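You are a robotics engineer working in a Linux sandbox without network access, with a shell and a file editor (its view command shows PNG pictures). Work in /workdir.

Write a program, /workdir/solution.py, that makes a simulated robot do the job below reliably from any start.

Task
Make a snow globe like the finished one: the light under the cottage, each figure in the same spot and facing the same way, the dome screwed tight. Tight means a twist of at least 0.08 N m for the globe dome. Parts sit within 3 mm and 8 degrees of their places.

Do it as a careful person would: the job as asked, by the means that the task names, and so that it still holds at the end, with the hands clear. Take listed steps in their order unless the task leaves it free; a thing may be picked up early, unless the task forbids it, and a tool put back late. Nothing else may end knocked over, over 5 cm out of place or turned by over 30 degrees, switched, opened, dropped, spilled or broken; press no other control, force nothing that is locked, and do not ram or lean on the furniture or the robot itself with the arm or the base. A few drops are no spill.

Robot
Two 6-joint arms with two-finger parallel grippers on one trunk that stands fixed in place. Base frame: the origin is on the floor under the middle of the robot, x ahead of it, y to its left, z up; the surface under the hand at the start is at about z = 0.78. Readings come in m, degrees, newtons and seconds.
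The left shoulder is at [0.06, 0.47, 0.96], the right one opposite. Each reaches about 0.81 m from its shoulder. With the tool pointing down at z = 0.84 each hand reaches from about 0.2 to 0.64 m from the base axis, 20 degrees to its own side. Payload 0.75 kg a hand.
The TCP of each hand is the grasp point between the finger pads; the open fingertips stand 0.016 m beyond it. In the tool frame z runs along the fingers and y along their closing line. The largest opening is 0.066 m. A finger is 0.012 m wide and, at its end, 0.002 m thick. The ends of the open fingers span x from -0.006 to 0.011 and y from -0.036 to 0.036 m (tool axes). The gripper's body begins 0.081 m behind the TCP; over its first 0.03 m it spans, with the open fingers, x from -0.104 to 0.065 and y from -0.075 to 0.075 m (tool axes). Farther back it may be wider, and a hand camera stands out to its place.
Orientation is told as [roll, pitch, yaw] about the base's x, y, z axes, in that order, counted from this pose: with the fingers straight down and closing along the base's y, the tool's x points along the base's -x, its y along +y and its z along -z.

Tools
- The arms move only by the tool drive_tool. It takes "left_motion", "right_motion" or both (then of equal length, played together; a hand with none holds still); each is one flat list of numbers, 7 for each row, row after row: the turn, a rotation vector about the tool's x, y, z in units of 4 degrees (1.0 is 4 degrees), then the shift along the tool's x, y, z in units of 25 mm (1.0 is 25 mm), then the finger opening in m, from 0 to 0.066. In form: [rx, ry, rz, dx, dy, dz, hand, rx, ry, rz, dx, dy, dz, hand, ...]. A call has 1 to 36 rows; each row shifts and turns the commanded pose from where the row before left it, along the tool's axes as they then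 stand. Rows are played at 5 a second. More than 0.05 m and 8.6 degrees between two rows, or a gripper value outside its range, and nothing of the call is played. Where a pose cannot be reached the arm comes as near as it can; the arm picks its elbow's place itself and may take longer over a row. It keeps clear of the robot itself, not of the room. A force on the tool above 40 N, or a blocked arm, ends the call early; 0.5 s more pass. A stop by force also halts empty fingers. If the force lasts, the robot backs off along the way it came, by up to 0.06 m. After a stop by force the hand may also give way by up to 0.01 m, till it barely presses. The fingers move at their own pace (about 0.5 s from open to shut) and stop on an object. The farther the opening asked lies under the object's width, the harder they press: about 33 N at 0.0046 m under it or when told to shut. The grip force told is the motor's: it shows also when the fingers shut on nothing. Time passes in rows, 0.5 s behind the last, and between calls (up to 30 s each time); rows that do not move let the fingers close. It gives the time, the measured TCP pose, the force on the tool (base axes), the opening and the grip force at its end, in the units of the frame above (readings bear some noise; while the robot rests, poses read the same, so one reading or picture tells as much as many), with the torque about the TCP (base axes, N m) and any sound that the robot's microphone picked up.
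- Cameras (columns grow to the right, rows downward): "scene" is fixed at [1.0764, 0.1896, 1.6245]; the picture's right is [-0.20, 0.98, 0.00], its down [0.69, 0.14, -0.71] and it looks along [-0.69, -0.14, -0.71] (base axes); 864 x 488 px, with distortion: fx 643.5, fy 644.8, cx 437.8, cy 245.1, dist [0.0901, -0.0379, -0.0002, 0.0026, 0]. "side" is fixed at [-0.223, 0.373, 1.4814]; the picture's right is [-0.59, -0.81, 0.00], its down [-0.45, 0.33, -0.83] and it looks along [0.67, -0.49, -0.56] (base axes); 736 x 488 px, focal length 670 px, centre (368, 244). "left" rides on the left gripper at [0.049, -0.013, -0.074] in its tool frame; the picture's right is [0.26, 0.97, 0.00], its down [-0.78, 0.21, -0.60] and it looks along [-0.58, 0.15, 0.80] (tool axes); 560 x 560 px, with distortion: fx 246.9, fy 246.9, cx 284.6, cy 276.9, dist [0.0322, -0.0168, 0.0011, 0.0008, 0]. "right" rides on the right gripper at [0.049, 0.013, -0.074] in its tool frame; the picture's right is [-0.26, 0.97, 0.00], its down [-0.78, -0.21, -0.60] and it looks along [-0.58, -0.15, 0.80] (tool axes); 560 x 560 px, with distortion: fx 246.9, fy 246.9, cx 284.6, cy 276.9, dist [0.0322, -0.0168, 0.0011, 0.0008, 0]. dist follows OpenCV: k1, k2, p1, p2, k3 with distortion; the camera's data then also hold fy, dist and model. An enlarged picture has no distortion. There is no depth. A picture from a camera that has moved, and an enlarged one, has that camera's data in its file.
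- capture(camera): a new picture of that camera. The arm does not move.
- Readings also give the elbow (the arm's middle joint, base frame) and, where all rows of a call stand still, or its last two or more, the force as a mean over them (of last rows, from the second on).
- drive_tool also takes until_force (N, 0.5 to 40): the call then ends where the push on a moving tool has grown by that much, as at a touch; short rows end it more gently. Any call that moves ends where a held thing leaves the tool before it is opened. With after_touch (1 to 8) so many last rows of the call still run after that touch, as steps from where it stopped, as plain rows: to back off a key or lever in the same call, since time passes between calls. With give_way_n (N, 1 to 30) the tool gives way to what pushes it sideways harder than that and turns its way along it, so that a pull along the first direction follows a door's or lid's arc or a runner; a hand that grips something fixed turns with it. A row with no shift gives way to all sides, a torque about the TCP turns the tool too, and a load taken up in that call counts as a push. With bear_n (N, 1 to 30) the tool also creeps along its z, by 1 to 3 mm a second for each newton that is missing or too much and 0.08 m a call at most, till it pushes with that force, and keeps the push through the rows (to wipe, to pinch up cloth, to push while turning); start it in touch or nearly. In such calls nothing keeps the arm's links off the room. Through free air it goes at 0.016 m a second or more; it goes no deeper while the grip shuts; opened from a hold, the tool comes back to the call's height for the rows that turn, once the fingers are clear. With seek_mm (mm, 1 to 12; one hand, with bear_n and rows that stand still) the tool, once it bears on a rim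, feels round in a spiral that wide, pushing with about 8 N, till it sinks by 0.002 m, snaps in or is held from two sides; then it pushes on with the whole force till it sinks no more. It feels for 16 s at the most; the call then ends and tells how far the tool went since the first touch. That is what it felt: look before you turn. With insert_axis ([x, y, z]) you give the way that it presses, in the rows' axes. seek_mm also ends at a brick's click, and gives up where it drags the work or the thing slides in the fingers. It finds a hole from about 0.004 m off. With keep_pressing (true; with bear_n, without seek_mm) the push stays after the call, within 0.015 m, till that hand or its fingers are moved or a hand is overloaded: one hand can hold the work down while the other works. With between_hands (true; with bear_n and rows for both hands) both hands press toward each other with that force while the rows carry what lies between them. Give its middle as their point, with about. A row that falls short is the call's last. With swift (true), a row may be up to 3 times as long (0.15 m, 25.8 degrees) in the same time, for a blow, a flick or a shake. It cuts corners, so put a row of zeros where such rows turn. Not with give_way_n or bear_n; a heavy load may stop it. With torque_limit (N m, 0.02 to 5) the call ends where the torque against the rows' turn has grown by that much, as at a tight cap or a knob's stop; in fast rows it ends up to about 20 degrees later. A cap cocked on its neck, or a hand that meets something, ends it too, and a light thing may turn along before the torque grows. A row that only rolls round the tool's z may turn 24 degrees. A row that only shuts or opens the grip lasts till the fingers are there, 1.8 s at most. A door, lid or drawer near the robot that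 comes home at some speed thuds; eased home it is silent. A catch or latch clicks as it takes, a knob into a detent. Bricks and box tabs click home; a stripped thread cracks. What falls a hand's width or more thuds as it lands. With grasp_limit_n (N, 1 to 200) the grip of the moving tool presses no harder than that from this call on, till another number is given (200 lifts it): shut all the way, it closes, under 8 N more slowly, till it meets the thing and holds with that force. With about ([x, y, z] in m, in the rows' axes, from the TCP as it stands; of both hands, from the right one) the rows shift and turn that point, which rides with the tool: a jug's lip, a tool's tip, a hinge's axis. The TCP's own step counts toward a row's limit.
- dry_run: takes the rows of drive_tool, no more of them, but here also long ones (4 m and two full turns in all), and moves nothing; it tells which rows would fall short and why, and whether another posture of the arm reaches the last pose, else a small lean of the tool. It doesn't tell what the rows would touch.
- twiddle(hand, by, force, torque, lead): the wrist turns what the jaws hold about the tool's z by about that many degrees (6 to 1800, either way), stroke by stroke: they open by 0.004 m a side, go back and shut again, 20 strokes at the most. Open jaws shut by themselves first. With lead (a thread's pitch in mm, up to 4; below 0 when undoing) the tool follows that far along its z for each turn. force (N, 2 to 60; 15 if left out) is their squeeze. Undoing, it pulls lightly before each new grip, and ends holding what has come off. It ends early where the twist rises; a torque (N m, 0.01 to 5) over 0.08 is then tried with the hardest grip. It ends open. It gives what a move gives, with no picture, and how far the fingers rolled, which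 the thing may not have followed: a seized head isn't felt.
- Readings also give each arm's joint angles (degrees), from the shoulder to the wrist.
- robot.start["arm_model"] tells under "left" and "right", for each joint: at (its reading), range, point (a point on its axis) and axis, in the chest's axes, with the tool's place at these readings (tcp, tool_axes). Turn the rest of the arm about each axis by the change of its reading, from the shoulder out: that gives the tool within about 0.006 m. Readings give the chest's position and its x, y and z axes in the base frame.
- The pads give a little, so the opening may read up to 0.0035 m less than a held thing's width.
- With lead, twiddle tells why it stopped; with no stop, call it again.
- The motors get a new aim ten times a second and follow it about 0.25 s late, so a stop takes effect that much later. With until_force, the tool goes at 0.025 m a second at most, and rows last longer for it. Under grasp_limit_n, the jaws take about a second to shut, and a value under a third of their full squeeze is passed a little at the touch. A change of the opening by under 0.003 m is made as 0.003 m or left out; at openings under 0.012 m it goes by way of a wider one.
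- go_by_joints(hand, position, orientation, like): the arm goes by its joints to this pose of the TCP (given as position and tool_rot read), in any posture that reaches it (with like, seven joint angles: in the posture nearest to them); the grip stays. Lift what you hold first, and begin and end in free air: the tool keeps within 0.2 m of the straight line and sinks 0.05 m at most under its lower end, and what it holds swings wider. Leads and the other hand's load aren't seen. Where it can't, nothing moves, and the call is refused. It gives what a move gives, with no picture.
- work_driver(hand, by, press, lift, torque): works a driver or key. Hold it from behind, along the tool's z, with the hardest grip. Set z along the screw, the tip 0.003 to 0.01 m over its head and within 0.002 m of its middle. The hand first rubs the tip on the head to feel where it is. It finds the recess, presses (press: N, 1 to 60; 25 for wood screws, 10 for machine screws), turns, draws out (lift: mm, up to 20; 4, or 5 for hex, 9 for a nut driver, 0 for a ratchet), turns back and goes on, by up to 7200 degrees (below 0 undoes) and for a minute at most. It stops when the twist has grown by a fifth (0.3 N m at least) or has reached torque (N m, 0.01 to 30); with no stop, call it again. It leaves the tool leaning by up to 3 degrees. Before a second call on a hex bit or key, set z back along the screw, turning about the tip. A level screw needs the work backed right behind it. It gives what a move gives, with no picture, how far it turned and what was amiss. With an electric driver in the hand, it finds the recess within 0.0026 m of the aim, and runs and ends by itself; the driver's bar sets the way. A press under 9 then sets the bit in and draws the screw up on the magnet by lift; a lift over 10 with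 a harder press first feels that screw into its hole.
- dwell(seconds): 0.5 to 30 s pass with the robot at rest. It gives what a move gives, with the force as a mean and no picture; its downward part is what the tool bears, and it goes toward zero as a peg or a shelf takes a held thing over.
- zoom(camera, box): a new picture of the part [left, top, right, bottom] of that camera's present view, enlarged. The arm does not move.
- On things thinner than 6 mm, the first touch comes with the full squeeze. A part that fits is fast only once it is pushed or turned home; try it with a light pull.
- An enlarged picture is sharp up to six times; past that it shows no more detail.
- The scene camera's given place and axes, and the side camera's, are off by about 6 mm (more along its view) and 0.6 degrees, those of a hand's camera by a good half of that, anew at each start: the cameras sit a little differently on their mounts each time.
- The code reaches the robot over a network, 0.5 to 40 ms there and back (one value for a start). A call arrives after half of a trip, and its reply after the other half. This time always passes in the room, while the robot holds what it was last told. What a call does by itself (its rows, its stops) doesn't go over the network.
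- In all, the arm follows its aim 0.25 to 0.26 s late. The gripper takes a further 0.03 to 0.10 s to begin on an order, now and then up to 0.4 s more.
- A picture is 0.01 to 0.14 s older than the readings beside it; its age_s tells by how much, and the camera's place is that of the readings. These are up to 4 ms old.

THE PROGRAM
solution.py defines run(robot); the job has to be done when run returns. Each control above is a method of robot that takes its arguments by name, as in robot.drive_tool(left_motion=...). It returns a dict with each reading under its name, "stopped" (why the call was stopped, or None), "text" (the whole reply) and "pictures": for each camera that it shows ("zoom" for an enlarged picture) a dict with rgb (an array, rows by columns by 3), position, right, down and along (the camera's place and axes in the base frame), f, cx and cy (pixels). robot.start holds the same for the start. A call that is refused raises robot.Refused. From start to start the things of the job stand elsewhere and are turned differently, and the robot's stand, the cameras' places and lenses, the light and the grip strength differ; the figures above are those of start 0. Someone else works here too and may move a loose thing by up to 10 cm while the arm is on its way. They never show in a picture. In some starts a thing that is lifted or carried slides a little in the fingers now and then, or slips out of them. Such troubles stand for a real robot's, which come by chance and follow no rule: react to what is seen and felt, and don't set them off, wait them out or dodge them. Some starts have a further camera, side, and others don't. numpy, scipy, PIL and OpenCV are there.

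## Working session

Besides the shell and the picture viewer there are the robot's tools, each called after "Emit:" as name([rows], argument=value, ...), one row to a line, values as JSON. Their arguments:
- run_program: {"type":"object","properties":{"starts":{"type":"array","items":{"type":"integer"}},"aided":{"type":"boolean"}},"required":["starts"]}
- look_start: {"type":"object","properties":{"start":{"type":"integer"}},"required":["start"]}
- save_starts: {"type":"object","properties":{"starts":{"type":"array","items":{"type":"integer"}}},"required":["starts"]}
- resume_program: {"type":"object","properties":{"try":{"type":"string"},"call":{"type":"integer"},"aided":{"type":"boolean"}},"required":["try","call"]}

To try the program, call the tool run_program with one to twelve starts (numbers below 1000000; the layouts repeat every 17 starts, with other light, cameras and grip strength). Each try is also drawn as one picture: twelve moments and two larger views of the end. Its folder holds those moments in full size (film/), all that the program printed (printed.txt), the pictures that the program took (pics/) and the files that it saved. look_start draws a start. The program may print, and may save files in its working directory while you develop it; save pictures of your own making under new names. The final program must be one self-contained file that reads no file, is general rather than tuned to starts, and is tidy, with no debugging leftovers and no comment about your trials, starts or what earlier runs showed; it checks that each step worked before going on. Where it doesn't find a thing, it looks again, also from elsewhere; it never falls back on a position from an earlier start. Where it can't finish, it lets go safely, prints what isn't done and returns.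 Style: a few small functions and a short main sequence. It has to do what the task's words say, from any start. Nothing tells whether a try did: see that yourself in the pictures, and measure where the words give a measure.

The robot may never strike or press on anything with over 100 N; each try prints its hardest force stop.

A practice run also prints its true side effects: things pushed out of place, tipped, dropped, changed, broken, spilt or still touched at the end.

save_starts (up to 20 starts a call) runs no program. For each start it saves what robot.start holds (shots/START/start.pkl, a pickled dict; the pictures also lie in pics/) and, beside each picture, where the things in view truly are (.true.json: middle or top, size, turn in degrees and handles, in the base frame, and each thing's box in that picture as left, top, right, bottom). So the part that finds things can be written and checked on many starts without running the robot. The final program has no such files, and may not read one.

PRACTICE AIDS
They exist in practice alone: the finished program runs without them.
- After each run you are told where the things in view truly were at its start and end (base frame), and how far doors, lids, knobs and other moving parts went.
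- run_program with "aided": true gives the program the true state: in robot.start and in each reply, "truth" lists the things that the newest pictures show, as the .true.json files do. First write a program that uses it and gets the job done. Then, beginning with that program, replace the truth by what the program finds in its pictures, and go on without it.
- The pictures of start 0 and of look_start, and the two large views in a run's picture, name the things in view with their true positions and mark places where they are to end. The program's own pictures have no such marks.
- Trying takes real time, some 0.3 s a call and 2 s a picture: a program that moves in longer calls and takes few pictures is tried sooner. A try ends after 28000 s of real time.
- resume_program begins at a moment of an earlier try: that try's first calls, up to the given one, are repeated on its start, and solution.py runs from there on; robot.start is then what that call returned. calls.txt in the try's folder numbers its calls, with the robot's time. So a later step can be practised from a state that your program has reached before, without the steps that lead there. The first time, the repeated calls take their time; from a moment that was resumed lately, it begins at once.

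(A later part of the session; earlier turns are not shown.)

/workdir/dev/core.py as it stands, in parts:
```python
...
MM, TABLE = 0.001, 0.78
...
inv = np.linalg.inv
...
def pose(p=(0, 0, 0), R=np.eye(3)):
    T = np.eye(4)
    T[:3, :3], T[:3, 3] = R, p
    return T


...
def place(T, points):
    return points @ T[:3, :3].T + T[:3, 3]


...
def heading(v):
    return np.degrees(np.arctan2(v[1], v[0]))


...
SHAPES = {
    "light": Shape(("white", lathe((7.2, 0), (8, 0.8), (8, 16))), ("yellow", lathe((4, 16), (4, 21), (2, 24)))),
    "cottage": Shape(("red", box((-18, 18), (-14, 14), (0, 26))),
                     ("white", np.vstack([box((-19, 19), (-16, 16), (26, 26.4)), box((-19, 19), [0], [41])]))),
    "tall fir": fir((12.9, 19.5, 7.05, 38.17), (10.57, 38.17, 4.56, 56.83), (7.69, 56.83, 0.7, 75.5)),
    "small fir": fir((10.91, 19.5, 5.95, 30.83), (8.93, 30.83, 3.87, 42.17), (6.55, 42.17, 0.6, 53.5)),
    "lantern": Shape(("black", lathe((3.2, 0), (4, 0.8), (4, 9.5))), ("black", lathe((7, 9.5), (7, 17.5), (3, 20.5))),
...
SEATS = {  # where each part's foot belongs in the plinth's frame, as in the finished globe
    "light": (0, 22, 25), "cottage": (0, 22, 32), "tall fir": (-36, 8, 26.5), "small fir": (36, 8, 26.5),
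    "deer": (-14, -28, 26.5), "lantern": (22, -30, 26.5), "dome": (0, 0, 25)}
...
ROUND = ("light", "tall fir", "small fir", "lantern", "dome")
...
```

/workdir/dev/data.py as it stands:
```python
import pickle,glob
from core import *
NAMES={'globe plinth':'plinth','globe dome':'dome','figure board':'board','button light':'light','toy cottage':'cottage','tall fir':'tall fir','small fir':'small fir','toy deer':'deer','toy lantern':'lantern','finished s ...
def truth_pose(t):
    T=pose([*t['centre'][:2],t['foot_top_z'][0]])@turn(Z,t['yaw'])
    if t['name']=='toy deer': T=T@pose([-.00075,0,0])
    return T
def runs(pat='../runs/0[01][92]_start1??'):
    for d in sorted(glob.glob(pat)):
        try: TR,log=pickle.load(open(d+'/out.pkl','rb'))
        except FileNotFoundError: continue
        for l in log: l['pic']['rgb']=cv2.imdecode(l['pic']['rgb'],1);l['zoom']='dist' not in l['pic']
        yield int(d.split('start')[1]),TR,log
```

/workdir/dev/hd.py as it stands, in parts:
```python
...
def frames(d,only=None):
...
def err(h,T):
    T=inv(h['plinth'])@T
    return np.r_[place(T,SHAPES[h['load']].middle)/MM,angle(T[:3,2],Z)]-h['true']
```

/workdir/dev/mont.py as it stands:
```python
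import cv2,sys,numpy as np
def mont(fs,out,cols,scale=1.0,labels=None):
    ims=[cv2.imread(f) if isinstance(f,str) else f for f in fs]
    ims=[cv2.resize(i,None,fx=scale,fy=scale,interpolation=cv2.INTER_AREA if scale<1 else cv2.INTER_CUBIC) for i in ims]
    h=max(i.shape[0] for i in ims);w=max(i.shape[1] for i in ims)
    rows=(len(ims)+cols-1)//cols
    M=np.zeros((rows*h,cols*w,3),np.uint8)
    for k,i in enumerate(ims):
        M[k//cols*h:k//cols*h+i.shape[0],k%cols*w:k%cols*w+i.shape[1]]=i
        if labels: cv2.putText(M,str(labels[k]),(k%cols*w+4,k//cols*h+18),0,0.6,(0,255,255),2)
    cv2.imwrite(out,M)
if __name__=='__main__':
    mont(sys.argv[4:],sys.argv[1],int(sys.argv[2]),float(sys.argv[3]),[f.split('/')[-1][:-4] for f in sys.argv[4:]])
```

```bash
cd /workdir; L(){ sed 's/  */ /g; s/-0\.0\b/0/g; s/\[ /[/g' runs/$1/log.txt | awk -v a=$2 -v b=$3 '$1>=a && $1<=b' | grep -v " CP " | cut -c1-${4:-200}; }; L 044_start213 0 85 260; L 044_start213 186 290; L 044_start213 780 825; echo; L 044_start215 9 120
```

```text
 9 SURVEY v10 pli 68 0.446,-0.099,1 y-86 | sam 56 0.453,-0.466,1 y-5 | dom 65 0.438,-0.281,1 | boa 88 0.390,0.100,1 y90 | cot 89 0.484,0.197,0 y-84 | tal 87 0.335,0.253,0 | sma 88 0.309,-0.027,0 | lan 75 0.425,0.156,6 | dee 71 0.353,0.099,6 y-90 | lig 79 0.477
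 9 == light left lean [9.0 10.0] w 0.016 from [0.477, 0.133, 0.78] to [0.318, -0.072, 0.78] 1.5s
 34 fingers [-0.9 -1.0 2.9] 0.47 [-1.0 -1.0 3.3] 0.51 [-0.9 -1.0 2.6] 0.60 rival 0.55
 34 v11 board 0.60 shift [1.0 21.8] [0.0 0.0 -0.8 0.1 -0.7 10.2]
 34 v12 board 0.54 shift [-1.8 7.9] [0.0 0.0 -0.3 0.7 -0.3 1.4]
 34 prepared left cam [0.9 1.0 -2.9] off [0.2 -0.1 -0.1 -2.3 -0.2 -0.2] sh [-0.8 29.7 0.0]
 39 v13 light 0.51 shift [7.6 -12.7] [0.0 0.0 -0.1 -0.9 -0.4 -8.4]
 45 v14 light 0.05 shift [0.0 0.0] [1.9 4.1 -0.6 0 0 0]
 49 PRINT Trying again: the light is not where it was
 54 SURVEY v15 lig 79 0.477,0.131,0
 54 == light left lean [20.0 20.0] w 0.016 from [0.477, 0.131, 0.78] to [0.318, -0.072, 0.78] 1.3s
 62 v16 light 0.31 shift [-10.0 -1.0] [0.0 0.0 6.6 0 0.1 -8.1]
 71 v17 light 0.32 shift [-4.0 -6.3] [0.0 0.0 2.8 -0.6 -0.7 -0.4]
 75 gap 14.4 F 32.9 miss [-0.2 0.6 -0.2] trim [0.1 -2.0 6.0]
 188 == cottage left lean [30.0 30.0] w 0.031 from [0.484, 0.197, 0.78] to [0.318, -0.112, 0.78] 4.5s
 198 v30 cottage 0.67 shift [-3.4 5.8] [0.0 0.0 10.5 -2.4 1.9 8.7]
 204 v31 cottage 0.25 shift [0.0 0.0] [5.8 2.9 -1.2 -0.6 -0.4 1.8]
 208 PRINT Trying again: the cottage is not where it was
 213 SURVEY v32 cot 92 0.483,0.197,0 y-84
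 213 == cottage left lean [30.0 30.0] w 0.031 from [0.483, 0.197, 0.78] to [0.318, -0.112, 0.78] 4.5s
 225 v33 cottage 0.55 shift [1.1 0.3] [0.0 0.0 9.5 -1.0 2.1 8.8]
 231 v34 cottage 0.22 shift [0.0 0.0] [5.2 2.8 -0.5 -0.7 -0.2 1.4]
 236 PRINT Trying again: the cottage is not where it was
 240 SURVEY v35 cot 93 0.480,0.196,0 y-85
 240 == cottage left lean [30.0 30.0] w 0.031 from [0.48, 0.196, 0.78] to [0.318, -0.112, 0.78] 4.6s
 253 v36 cottage 0.70 shift [0.1 -0.3] [0.0 0.0 10.5 -4.5 1.7 8.6]
 259 v37 cottage 0.16 shift [0.0 0.0] [5.8 2.5 1.3 -0.2 0.1 -4.3]
 263 PRINT Trying again: the cottage is not where it was
 268 SURVEY v38 cot 94 0.476,0.196,0 y-86
 268 == cottage left lean [30.0 30.0] w 0.031 from [0.476, 0.196, 0.78] to [0.318, -0.112, 0.78] 3.3s
 278 v39 cottage 0.74 shift [-0.3 -0.3] [0.0 0.0 10.8 -4.4 1.6 8.8]
 284 v40 cottage 0.27 shift [-6.0 -3.9] [0.0 0.0 -1.0 0 -0.3 0.3]
 783 == lantern left lean [20.0 20.0] w 0.014 from [0.425, 0.156, 0.786] to [0.331, -0.072, 0.78] 1.0s
 790 v109 lantern 0.25 shift [0.0 0.0] [-15.3 -4.2 0.1 -2.8 -1.5 4.5]
 799 v110 lantern 0.20 shift [0.0 0.0] [5.2 6.2 -2.7 -0.6 -0.3 -0.4]
 804 PRINT Trying again: the lantern is not where it was
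 808 SURVEY v111 lan 75 0.437,0.157,16
 808 == lantern left lean [20.0 20.0] w 0.014 from [0.437, 0.157, 0.796] to [0.331, -0.072, 0.78] 1.0s
 816 v112 lantern 0.22 shift [0.0 0.0] [-17.1 4.1 0 0.4 -0.3 4.3]
 821 PRINT Trying again: the lantern is not where it was
 825 SURVEY v113 lan 75 0.437,0.157,16
 825 == lantern left lean [20.0 20.0] w 0.014 from [0.437, 0.157, 0.796] to [0.331, -0.072, 0.78] 1.0s

 9 SURVEY v10 pli 69 0.358,-0.054,0 y-79 | sam 49 0.417,-0.404,1 y9 | dom 65 0.385,-0.220,0 | boa 91 0.356,0.142,1 y90 | cot 98 0.369,0.111,16 y47 | tal 87 0.272,0.138,0 | sma 84 0.504,0.151,0 | lan 7
 9 == light left lean [20.0 20.0] w 0.016 from [0.259, 0.267, 0.78] to seat 0.2s
 32 fingers [-5.1 -2.1 -0.1] 0.62 [-5.1 -2.4 -0.2] 0.59 [-5.0 -2.2 0.3] 0.58 rival 0.55
 32 v11 board 0.94 shift [6.0 -17.5] [0.0 0.0 0 0.2 0.1 -0.6]
 32 v12 board 0.99 shift [0.0 -0.1] [0.0 0.0 -0.4 0.0 0.1 0]
 32 prepared left cam [5.1 2.2 0.1] off [0 0.1 0.1 3.2 1.3 0.3] sh [6.1 -17.6 0.0]
 38 v13 light 0.90 shift [1.4 3.4] [0.0 0.0 1.1 1.0 -0.9 -7.9]
 44 v14 light 0.71 shift [0.9 0.3] [0.0 0.0 -0.9 0.2 -0.2 0.9]
 51 gap 14.4 F 22.5 miss [0.1 0.1 0.8] trim [-0.4 -0.4 1.3]
 64 v15 plinth 0.73 shift [-6.3 -2.8] held 0.54 moved 1.1,0.9 rel [3.7 -6.4 79.8] tilt [-0.1 1.0] Fz 0.8 miss [0.1 0.1 0.8] then [121.5 -314.8 105.3]
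 70 v16 plinth 0.73 shift [0.2 0] held 0.37 moved 0.5,0.9 rel [-0.8 0.6 43.7] tilt [0.4 -0.5] Fz 5.1 miss [-0.1 0.9 -1.9] then [0.0 0.0 0.0]
 73 v17 plinth 0.70 shift [-0.1 -0.2] held 0.37 moved 0.3,0.3 rel [-1.0 -0.8 12.8] tilt [1.1 0.2] Fz 5.1 miss [-0.7 0.1 -0.3] then [0.0 0.0 0.0]
 78 v18 plinth 0.69 shift [0.5 0.1] held 0.29 moved 0.4,4.8 rel [-0.6 0.5 5.1] tilt [5.4 0.5] Fz 8.6 miss [0.6 -0.2 -0.4] then [-0.3 0.2 -4.2]
 81 v19 plinth 0.71 shift [-0.3 -0.2] held 0.34 moved 1.4,6.1 rel [1.8 1.0 2.6] tilt [10.8 2.5] Fz 9.7 miss [0.6 -0.2 -0.4] then [0.7 -1.3 -5.4]
 94 v20 plinth 0.66 shift [0.7 0.1] held 0.36 moved 0.2,1.4 rel [-4.6 -0.2 4.9] tilt [3.5 0.3] Fz 6.6 miss [-0.4 2.2 -2.2] then [-0.8 1.1 -2.9]
 96 v21 plinth 0.66 shift [0.3 -0.1] held 0.37 moved 0.4,0.5 rel [-4.0 0.2 4.8] tilt [4.3 0.2] Fz 9.4 miss [-0.4 2.2 -2.2] then [0.6 0.4 -2.5]
 108 v22 plinth 0.65 shift [0.1 -0.1] held 0.30 moved 1.6,2.4 rel [-1.7 -1.9 5.3] tilt [2.9 2.4] Fz 9.7 miss [-0.7 -0.2 0.5] then [-0.3 0.5 -5.7]
 114 v23 plinth 0.68 shift [0.4 0.1] held 0.35 moved 5.9,15.3 rel [6.8 1.9 3.0] tilt [14.8 4.8] Fz 7.6 miss [0.1 -0.1 0.1] then [-0.3 -0.8 -4.9]
 116 v24 plinth 0.67 shift [0.3 -0.8] held 0.55 moved 4.0,4.4 rel [10.2 4.0 -5.7] tilt [19.4 5.0] Fz 5.7 miss [0.1 -0.1 0.1] then [0 -0.7 -11.4]
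 120 PRINT Trying again: the light has turned too far between the fingers
```

```bash
cd /workdir && python3 dev/mont.py dev/m1.png 4 0.7 runs/044_start213/v01[12]* runs/044_start213/v109* runs/044_start215/v01[789]* runs/044_start215/v02[03]*
```

```text
(no output)
```

View /workdir/dev/m1.png

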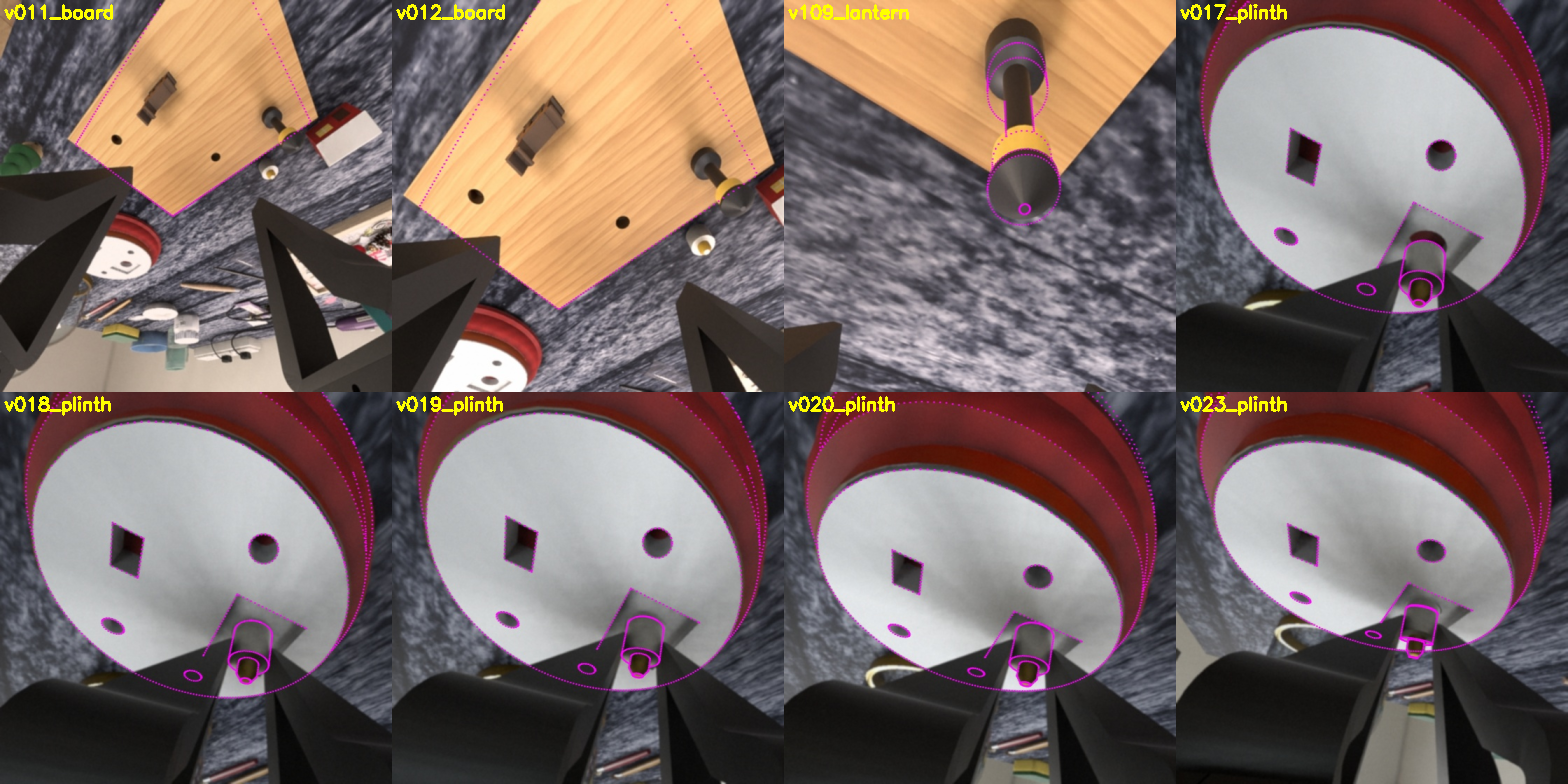

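```bash
cd /workdir/dev && cat > t33.py <<'EOF'
from hd import *
d,name,a,b=sys.argv[1],sys.argv[2],int(sys.argv[3]),int(sys.argv[4])
for h in frames(d,[name]):
    if h['true'] is None or not a<=h['n']<=b or 'after' not in h: continue
    tr={NAMES[t['name']]:t for t in h['truth'] if t['name'] in NAMES}
    T=inv(h['plinth'])@h['tool']@h['after']
    print(h['n'],'true',h['true']-np.r_[SEATS[name]+SHAPES[name].middle/MM,0],*([f"yaw {(tr[name]['yaw']-tr['plinth']['yaw']+180)%360-180:.0f}/{heading(T[:,0]):.1f}"] if name not in ROUND else []),'err',err(h,h['tool']@h['after']))
EOF
S='s/  */ /g; s/-0\.0\b/0/g; s/\[ /[/g'; python3 t33.py 044_start215 light 15 24 | sed "$S"; echo; python3 t33.py 044_start213 deer 0 72 | sed "$S"; echo;  sed "$S" ../runs/044_start215/log.txt | awk '($1>=440 && $1<=485) || ($1>=595 && $1<=615) || ($1>=1075 && $1<=1150)' | grep -v " CP " | cut -c1-190
```

```text
15 true [4.0 -6.5 81.0 1.0] err [-0.3 0.3 -1.2 0]
16 true [-0.9 -0.4 44.0 1.0] err [0.2 0.9 -0.3 -0.3]
17 true [-1.1 -1.4 13.0 1.0] err [0.4 0.7 -0.2 0.1]
18 true [0.1 -0.6 6.0 5.0] err [0.5 1.3 -0.9 0.5]
19 true [1.3 0.2 5.0 13.0] err [2.9 1.4 -2.6 -1.8]
20 true [-7.4 -2.2 7.0 5.0] err [3.5 2.1 -2.2 -1.5]
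21 true [-6.2 -1.4 7.0 6.0] err [3.1 1.7 -2.2 -1.7]
22 true [-3.4 -3.0 7.0 4.0] err [2.4 1.6 -1.8 -0.2]
23 true [-1.1 -1.4 7.0 1.0] err [11.0 4.3 -4.5 14.9]
24 true [-0.9 -0.4 0 1.0] err [15.2 5.5 -6.4 19.6]

57 true [8.5 3.3 80.0 2.0] yaw 0/-2.2 err [0.8 1.1 0.4 -0.3]
58 true [-2.7 0.0 47.9 1.0] yaw 3/-3.9 err [1.3 0.8 0 -0.3]
59 true [-0.9 -2.1 14.9 2.0] yaw 7/0.1 err [0.9 1.6 0.4 -1.2]
60 true [-0.7 -0.1 8.9 2.0] yaw 6/0.0 err [0.4 1.7 -0.7 -1.2]
61 true [-0.7 0.9 8.9 2.0] yaw 6/-0.3 err [-0.1 1.0 -0.9 -0.2]
62 true [1.2 -1.2 9.9 2.0] yaw 6/0.2 err [0.4 0.4 -0.1 -0.5]
63 true [-1.3 -1.3 9.9 1.0] yaw 7/0.2 err [-0.1 0.9 -0.3 -0.5]
64 true [-2.2 -0.2 9.9 1.0] yaw 8/0.4 err [1.1 1.0 -0.3 -0.6]
65 true [0.3 0.8 8.9 0.0] yaw 6/0.2 err [-0.3 0.2 -0.6 0.8]
66 true [-0.7 -0.1 8.9 1.0] yaw 6/-0.4 err [0.1 1.6 -0.6 -0.1]
67 true [-1.8 -1.0 9.9 1.0] yaw 6/0.6 err [0.6 1.2 -0.4 -0.8]
68 true [-0.7 0.9 8.9 1.0] yaw 6/0.0 err [0.3 0.7 -0.2 -0.3]
69 true [0.3 -0.2 8.9 1.0] yaw 6/0.3 err [0.3 1.3 -0.5 -0.8]
70 true [-0.2 0.7 8.9 1.0] yaw 7/0.1 err [0.2 0.7 -0.5 -0.4]
71 true [-2.2 -0.2 9.9 2.0] yaw 7/0.4 err [0.6 0.1 -0.2 -0.4]
72 true [0.7 -0.4 9.9 1.0] yaw 7/0.7 err [0.2 0.5 -0.2 -0.8]

 448 v62 plinth 0.68 shift [0.2 -0.2] held 0.66 moved 0.7,0.6 rel [-0.8 0.3 1.9] tilt [2.5 0.6] yaw -0.2 Fz 4.2 miss [0.3 -0.9 0] then [0.4 0 -5.1]
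 450 v63 plinth 0.70 shift [0.2 0.3] held 0.64 moved 0.2,0.4 rel [-0.9 0.1 1.3] tilt [3.3 1.2] yaw -0.2 Fz 3.8 miss [0.3 -0.9 0] then [0.7 -0.7 -6.0]
 455 before letting go TRUE rel [0.9 0.3 1.5] yaw 179 tilt 2 pl [0.353, -0.046] -61.0
 455 after TRUE rel [0.5 -0.5 -0.5] yaw -180 tilt 0 pl [0.353, -0.046] -61.0
 456 v64 plinth 0.67 shift [0.5 0.4] [0.0 0.0 0.1 0.0 -0.1 0.1]
 456 v65 SEAT cottage 0.62 [1.3 -0.6 -2.6] tilt 1.3 yaw 0.2
 461 PRINT Trying again: the cottage does not sit in its place
 467 == cottage right lean [9.0 10.0] w 0.038 from [0.377, -0.045, 0.81] to seat 3.6s
 477 v66 cottage 0.68 shift [-0.4 -1.7] [0.0 0.0 0.0 -2.1 -2.5 -178.8]
 482 PRINT Trying again: the cottage faces the other way
 596 v80 plinth 0.52 shift [0.3 -0.3] held 0.58 moved 0.2,0.2 rel [-0.8 0.3 15.3] tilt [0.4 -0.3] yaw -0.1 Fz 5.2 miss [0.2 0.6 0.0] then [0.0 0.0 0.0]
 602 v81 plinth 0.51 shift [0.1 0.0] held 0.59 moved 0.3,0.4 rel [0.1 0.5 8.4] tilt [1.1 0.1] yaw -0.1 Fz 10.9 miss [0.6 0 0.0] then [0.4 -0.4 -4.1]
 604 v82 plinth 0.54 shift [0.6 -0.5] held 0.53 moved 0.5,0.4 rel [2.6 1.3 -0.1] tilt [1.2 -0.2] yaw 0.7 Fz 7.0 miss [0.6 0 0.0] then [1.7 -1.7 -12.9]
 609 before letting go TRUE rel [0.5 0.8 0.9] yaw -2 tilt 3 pl [0.351, -0.046] -61.0
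 609 after TRUE rel [0 -0.1 -0.1] yaw -2 tilt 0 pl [0.351, -0.046] -61.0
 610 v83 plinth 0.54 shift [0 -0.2] [0.0 0.0 0.1 0.0 -0.1 0.1]
 610 v84 SEAT deer 0.78 [-0.6 0.5 -1.4] tilt 4.5 yaw -1.0
 614 PRINT Trying again: the deer does not sit in its place
 1075 v127 plinth 0.62 shift [1.4 0.2] held 0.51 moved 9.8,2.8 rel [-0.1 -1.3 68.4] tilt [-1.8 1.1] Fz -1.0 miss [0.0 1.0 2.3] then [-2.2 -0.4 62.1]
 1081 v128 plinth 0.64 shift [-1.0 -0.6] held 0.46 moved 0.4,0.2 rel [-1.5 -1.8 40.3] tilt [1.1 -0.8] Fz 3.5 miss [-0.9 -0.2 -5.1] then [0.0 0.0 0.0]
 1089 v129 plinth 0.55 shift [-0.2 0.3] held 0.50 moved 0.8,0.2 rel [-2.1 -0.2 13.6] tilt [1.2 0.5] Fz 3.2 miss [-0.6 0.8 -2.4] then [0.0 0.0 0.0]
 1101 v130 plinth 0.56 shift [-0.1 -0.1] held 0.50 moved 0.4,0.2 rel [-2.3 0.5 9.9] tilt [1.8 0.8] Fz 6.5 miss [0.8 1.3 -3.4] then [-0.3 0 0.4]
 1113 v131 plinth 0.56 shift [-0.2 -0.4] held 0.50 moved 1.7,2.3 rel [-1.7 -3.0 9.7] tilt [4.0 0.6] Fz 7.3 miss [-1.6 0.2 -2.4] then [0 -1.9 0.1]
 1126 v132 plinth 0.53 shift [0.2 0] held 0.50 moved 0.3,0.5 rel [0 -1.7 9.7] tilt [1.9 0.4] Fz 6.5 miss [-0.5 -0.2 -0.5] then [-0.8 -1.1 -2.5]
 1138 v133 plinth 0.56 shift [-0.2 -0.4] held 0.52 moved 2.3,1.1 rel [1.5 -1.5 10.0] tilt [2.5 0.5] Fz 8.5 miss [0.1 0.0 0.8] then [-0.6 -3.1 -1.0]
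```

```bash
cd /workdir/dev && cat > t34.py <<'EOF'
from hd import *
import glob
# yaw of the deer: fitted, and as given by the pads
A=[]
for d in sorted(glob.glob('../runs/04[134]_*')):
    o=[]
    for h in frames(d.split('/')[-1],['deer']):
        if h['true'] is None or 'after' not in h or h['true'][3]>6 or h['gap']>.012: continue
        tr={NAMES[t['name']]:t for t in h['truth'] if t['name'] in NAMES};y=(tr['deer']['yaw']-tr['plinth']['yaw']+180)%360-180
        T=inv(h['plinth'])@h['tool']@h['after'];P=inv(h['plinth'])@h['tool']
        pad=(inv(h['tool'])@h['plinth']@pose())[1,:3]
        o.append((heading(T[:,0])-y,(heading(P[:,1])-y)%180-90,place(h['after'],SHAPES['deer'].middle)[1]/MM,err(h,h['tool']@h['after'])[1]*np.sign(P[1,1])))
    if o: print(d[-12:],len(o),'fit yaw err, pad yaw err, y in hand, y err: mean',np.mean(o,0),'sd',np.std(o,0))
EOF
python3 t34.py; cd ..; grep -h SEAT runs/04[134]_*/log.txt | sed 's/  */ /g; s/\[ /[/; s/tall fir/tall/; s/small fir/small/' | awk '{gsub(/[][]/,""); z=$8; if($4=="dome") z-=6.5; d=sqrt($6*$6+$7*$7); if (d>1.2 || z>1.2 || z<-1.2 || $10>2.5 || $5<0.5) printf "%s %s (%s %s %.1f) t%s | ",$4,$5,$6,$7,z,$10}'; python3 dev/mont.py dev/m1.png 4 1 runs/044_start215/v005* $(ls runs/044_start215/v05*cottage* | head -2) runs/044_start215/v065*
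```

```text
041_start207 5 fit yaw err, pad yaw err, y in hand, y err: mean [-0.0 -0.5  0.5  0.1] sd [0.5 0.3 0.2 0.4]
041_start208 5 fit yaw err, pad yaw err, y in hand, y err: mean [-0.1 -0.3  0.2  0.5] sd [0.6 0.2 0.1 0.3]
041_start219 5 fit yaw err, pad yaw err, y in hand, y err: mean [-0.4  0.1  0.5  0.7] sd [1.6 0.5 0.4 0.9]
043_start204 6 fit yaw err, pad yaw err, y in hand, y err: mean [-0.2 -0.6  0.9  0.7] sd [0.4 0.3 0.1 0.4]
043_start209 15 fit yaw err, pad yaw err, y in hand, y err: mean [-0.9  0.7 -0.8 -0.3] sd [1.4 0.4 0.3 0.6]
043_start210 5 fit yaw err, pad yaw err, y in hand, y err: mean [ 0.3  0.2 -0.2  0.6] sd [0.3 0.3 0.2 0.1]
043_start211 4 fit yaw err, pad yaw err, y in hand, y err: mean [-7.3 -0.5 -0.3 -0.5] sd [3.1 0.3 0.4 0.8]
044_start211 5 fit yaw err, pad yaw err, y in hand, y err: mean [-0.3 -0.5  0.8  0.7] sd [0.4 0.2 0.1 0.3]
044_start213 41 fit yaw err, pad yaw err, y in hand, y err: mean [-5.8 -0.2 -1.2 -1.1] sd [1.2 0.4 0.2 0.4]
044_start215 12 fit yaw err, pad yaw err, y in hand, y err: mean [ 1.1  0.2 -1.1  0.2] sd [2.1 0.4 1.3 0.7]
light 0.19 (-0.3 0.4 0.7) t1.0 | cottage 0.44 (0.0 -0.4 -1.0) t0.9 | dome 0.47 (0.1 -0.3 1.2) t0.5 | cottage 0.61 (-0.6 -0.7 -2.7) t2.7 | deer 0.71 (1.3 0.1 1.8) t1.9 | dome 0.49 (0.2 -0.2 0.9) t0.4 | cottage 0.85 (0.7 0.7 -1.3) t0.7 | dome 0.46 (-0.4 -0.3 1.3) t0.3 | cottage 0.70 (-0.4 -0.2 -1.7) t1.2 | dome 0.44 (-0.1 0.1 1.2) t0.3 | deer 0.18 (-1.6 -0.7 -1.4) t4.0 | cottage 0.85 (-0.1 1.3 -2.0) t0.0 | cottage 0.72 (0.2 0.3 -1.4) t1.9 | light 0.17 (0.3 0.2 0.7) t5.9 | cottage 0.62 (1.3 -0.6 -2.6) t1.3 | cottage 0.74 (0.0 -0.3 -1.7) t1.2 | deer 0.78 (-0.6 0.5 -1.4) t4.5 | small 0.48 (0.0 0.0 -0.1) t0.7 | lantern 0.73 (0.6 0.6 -1.3) t1.3 | 
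```

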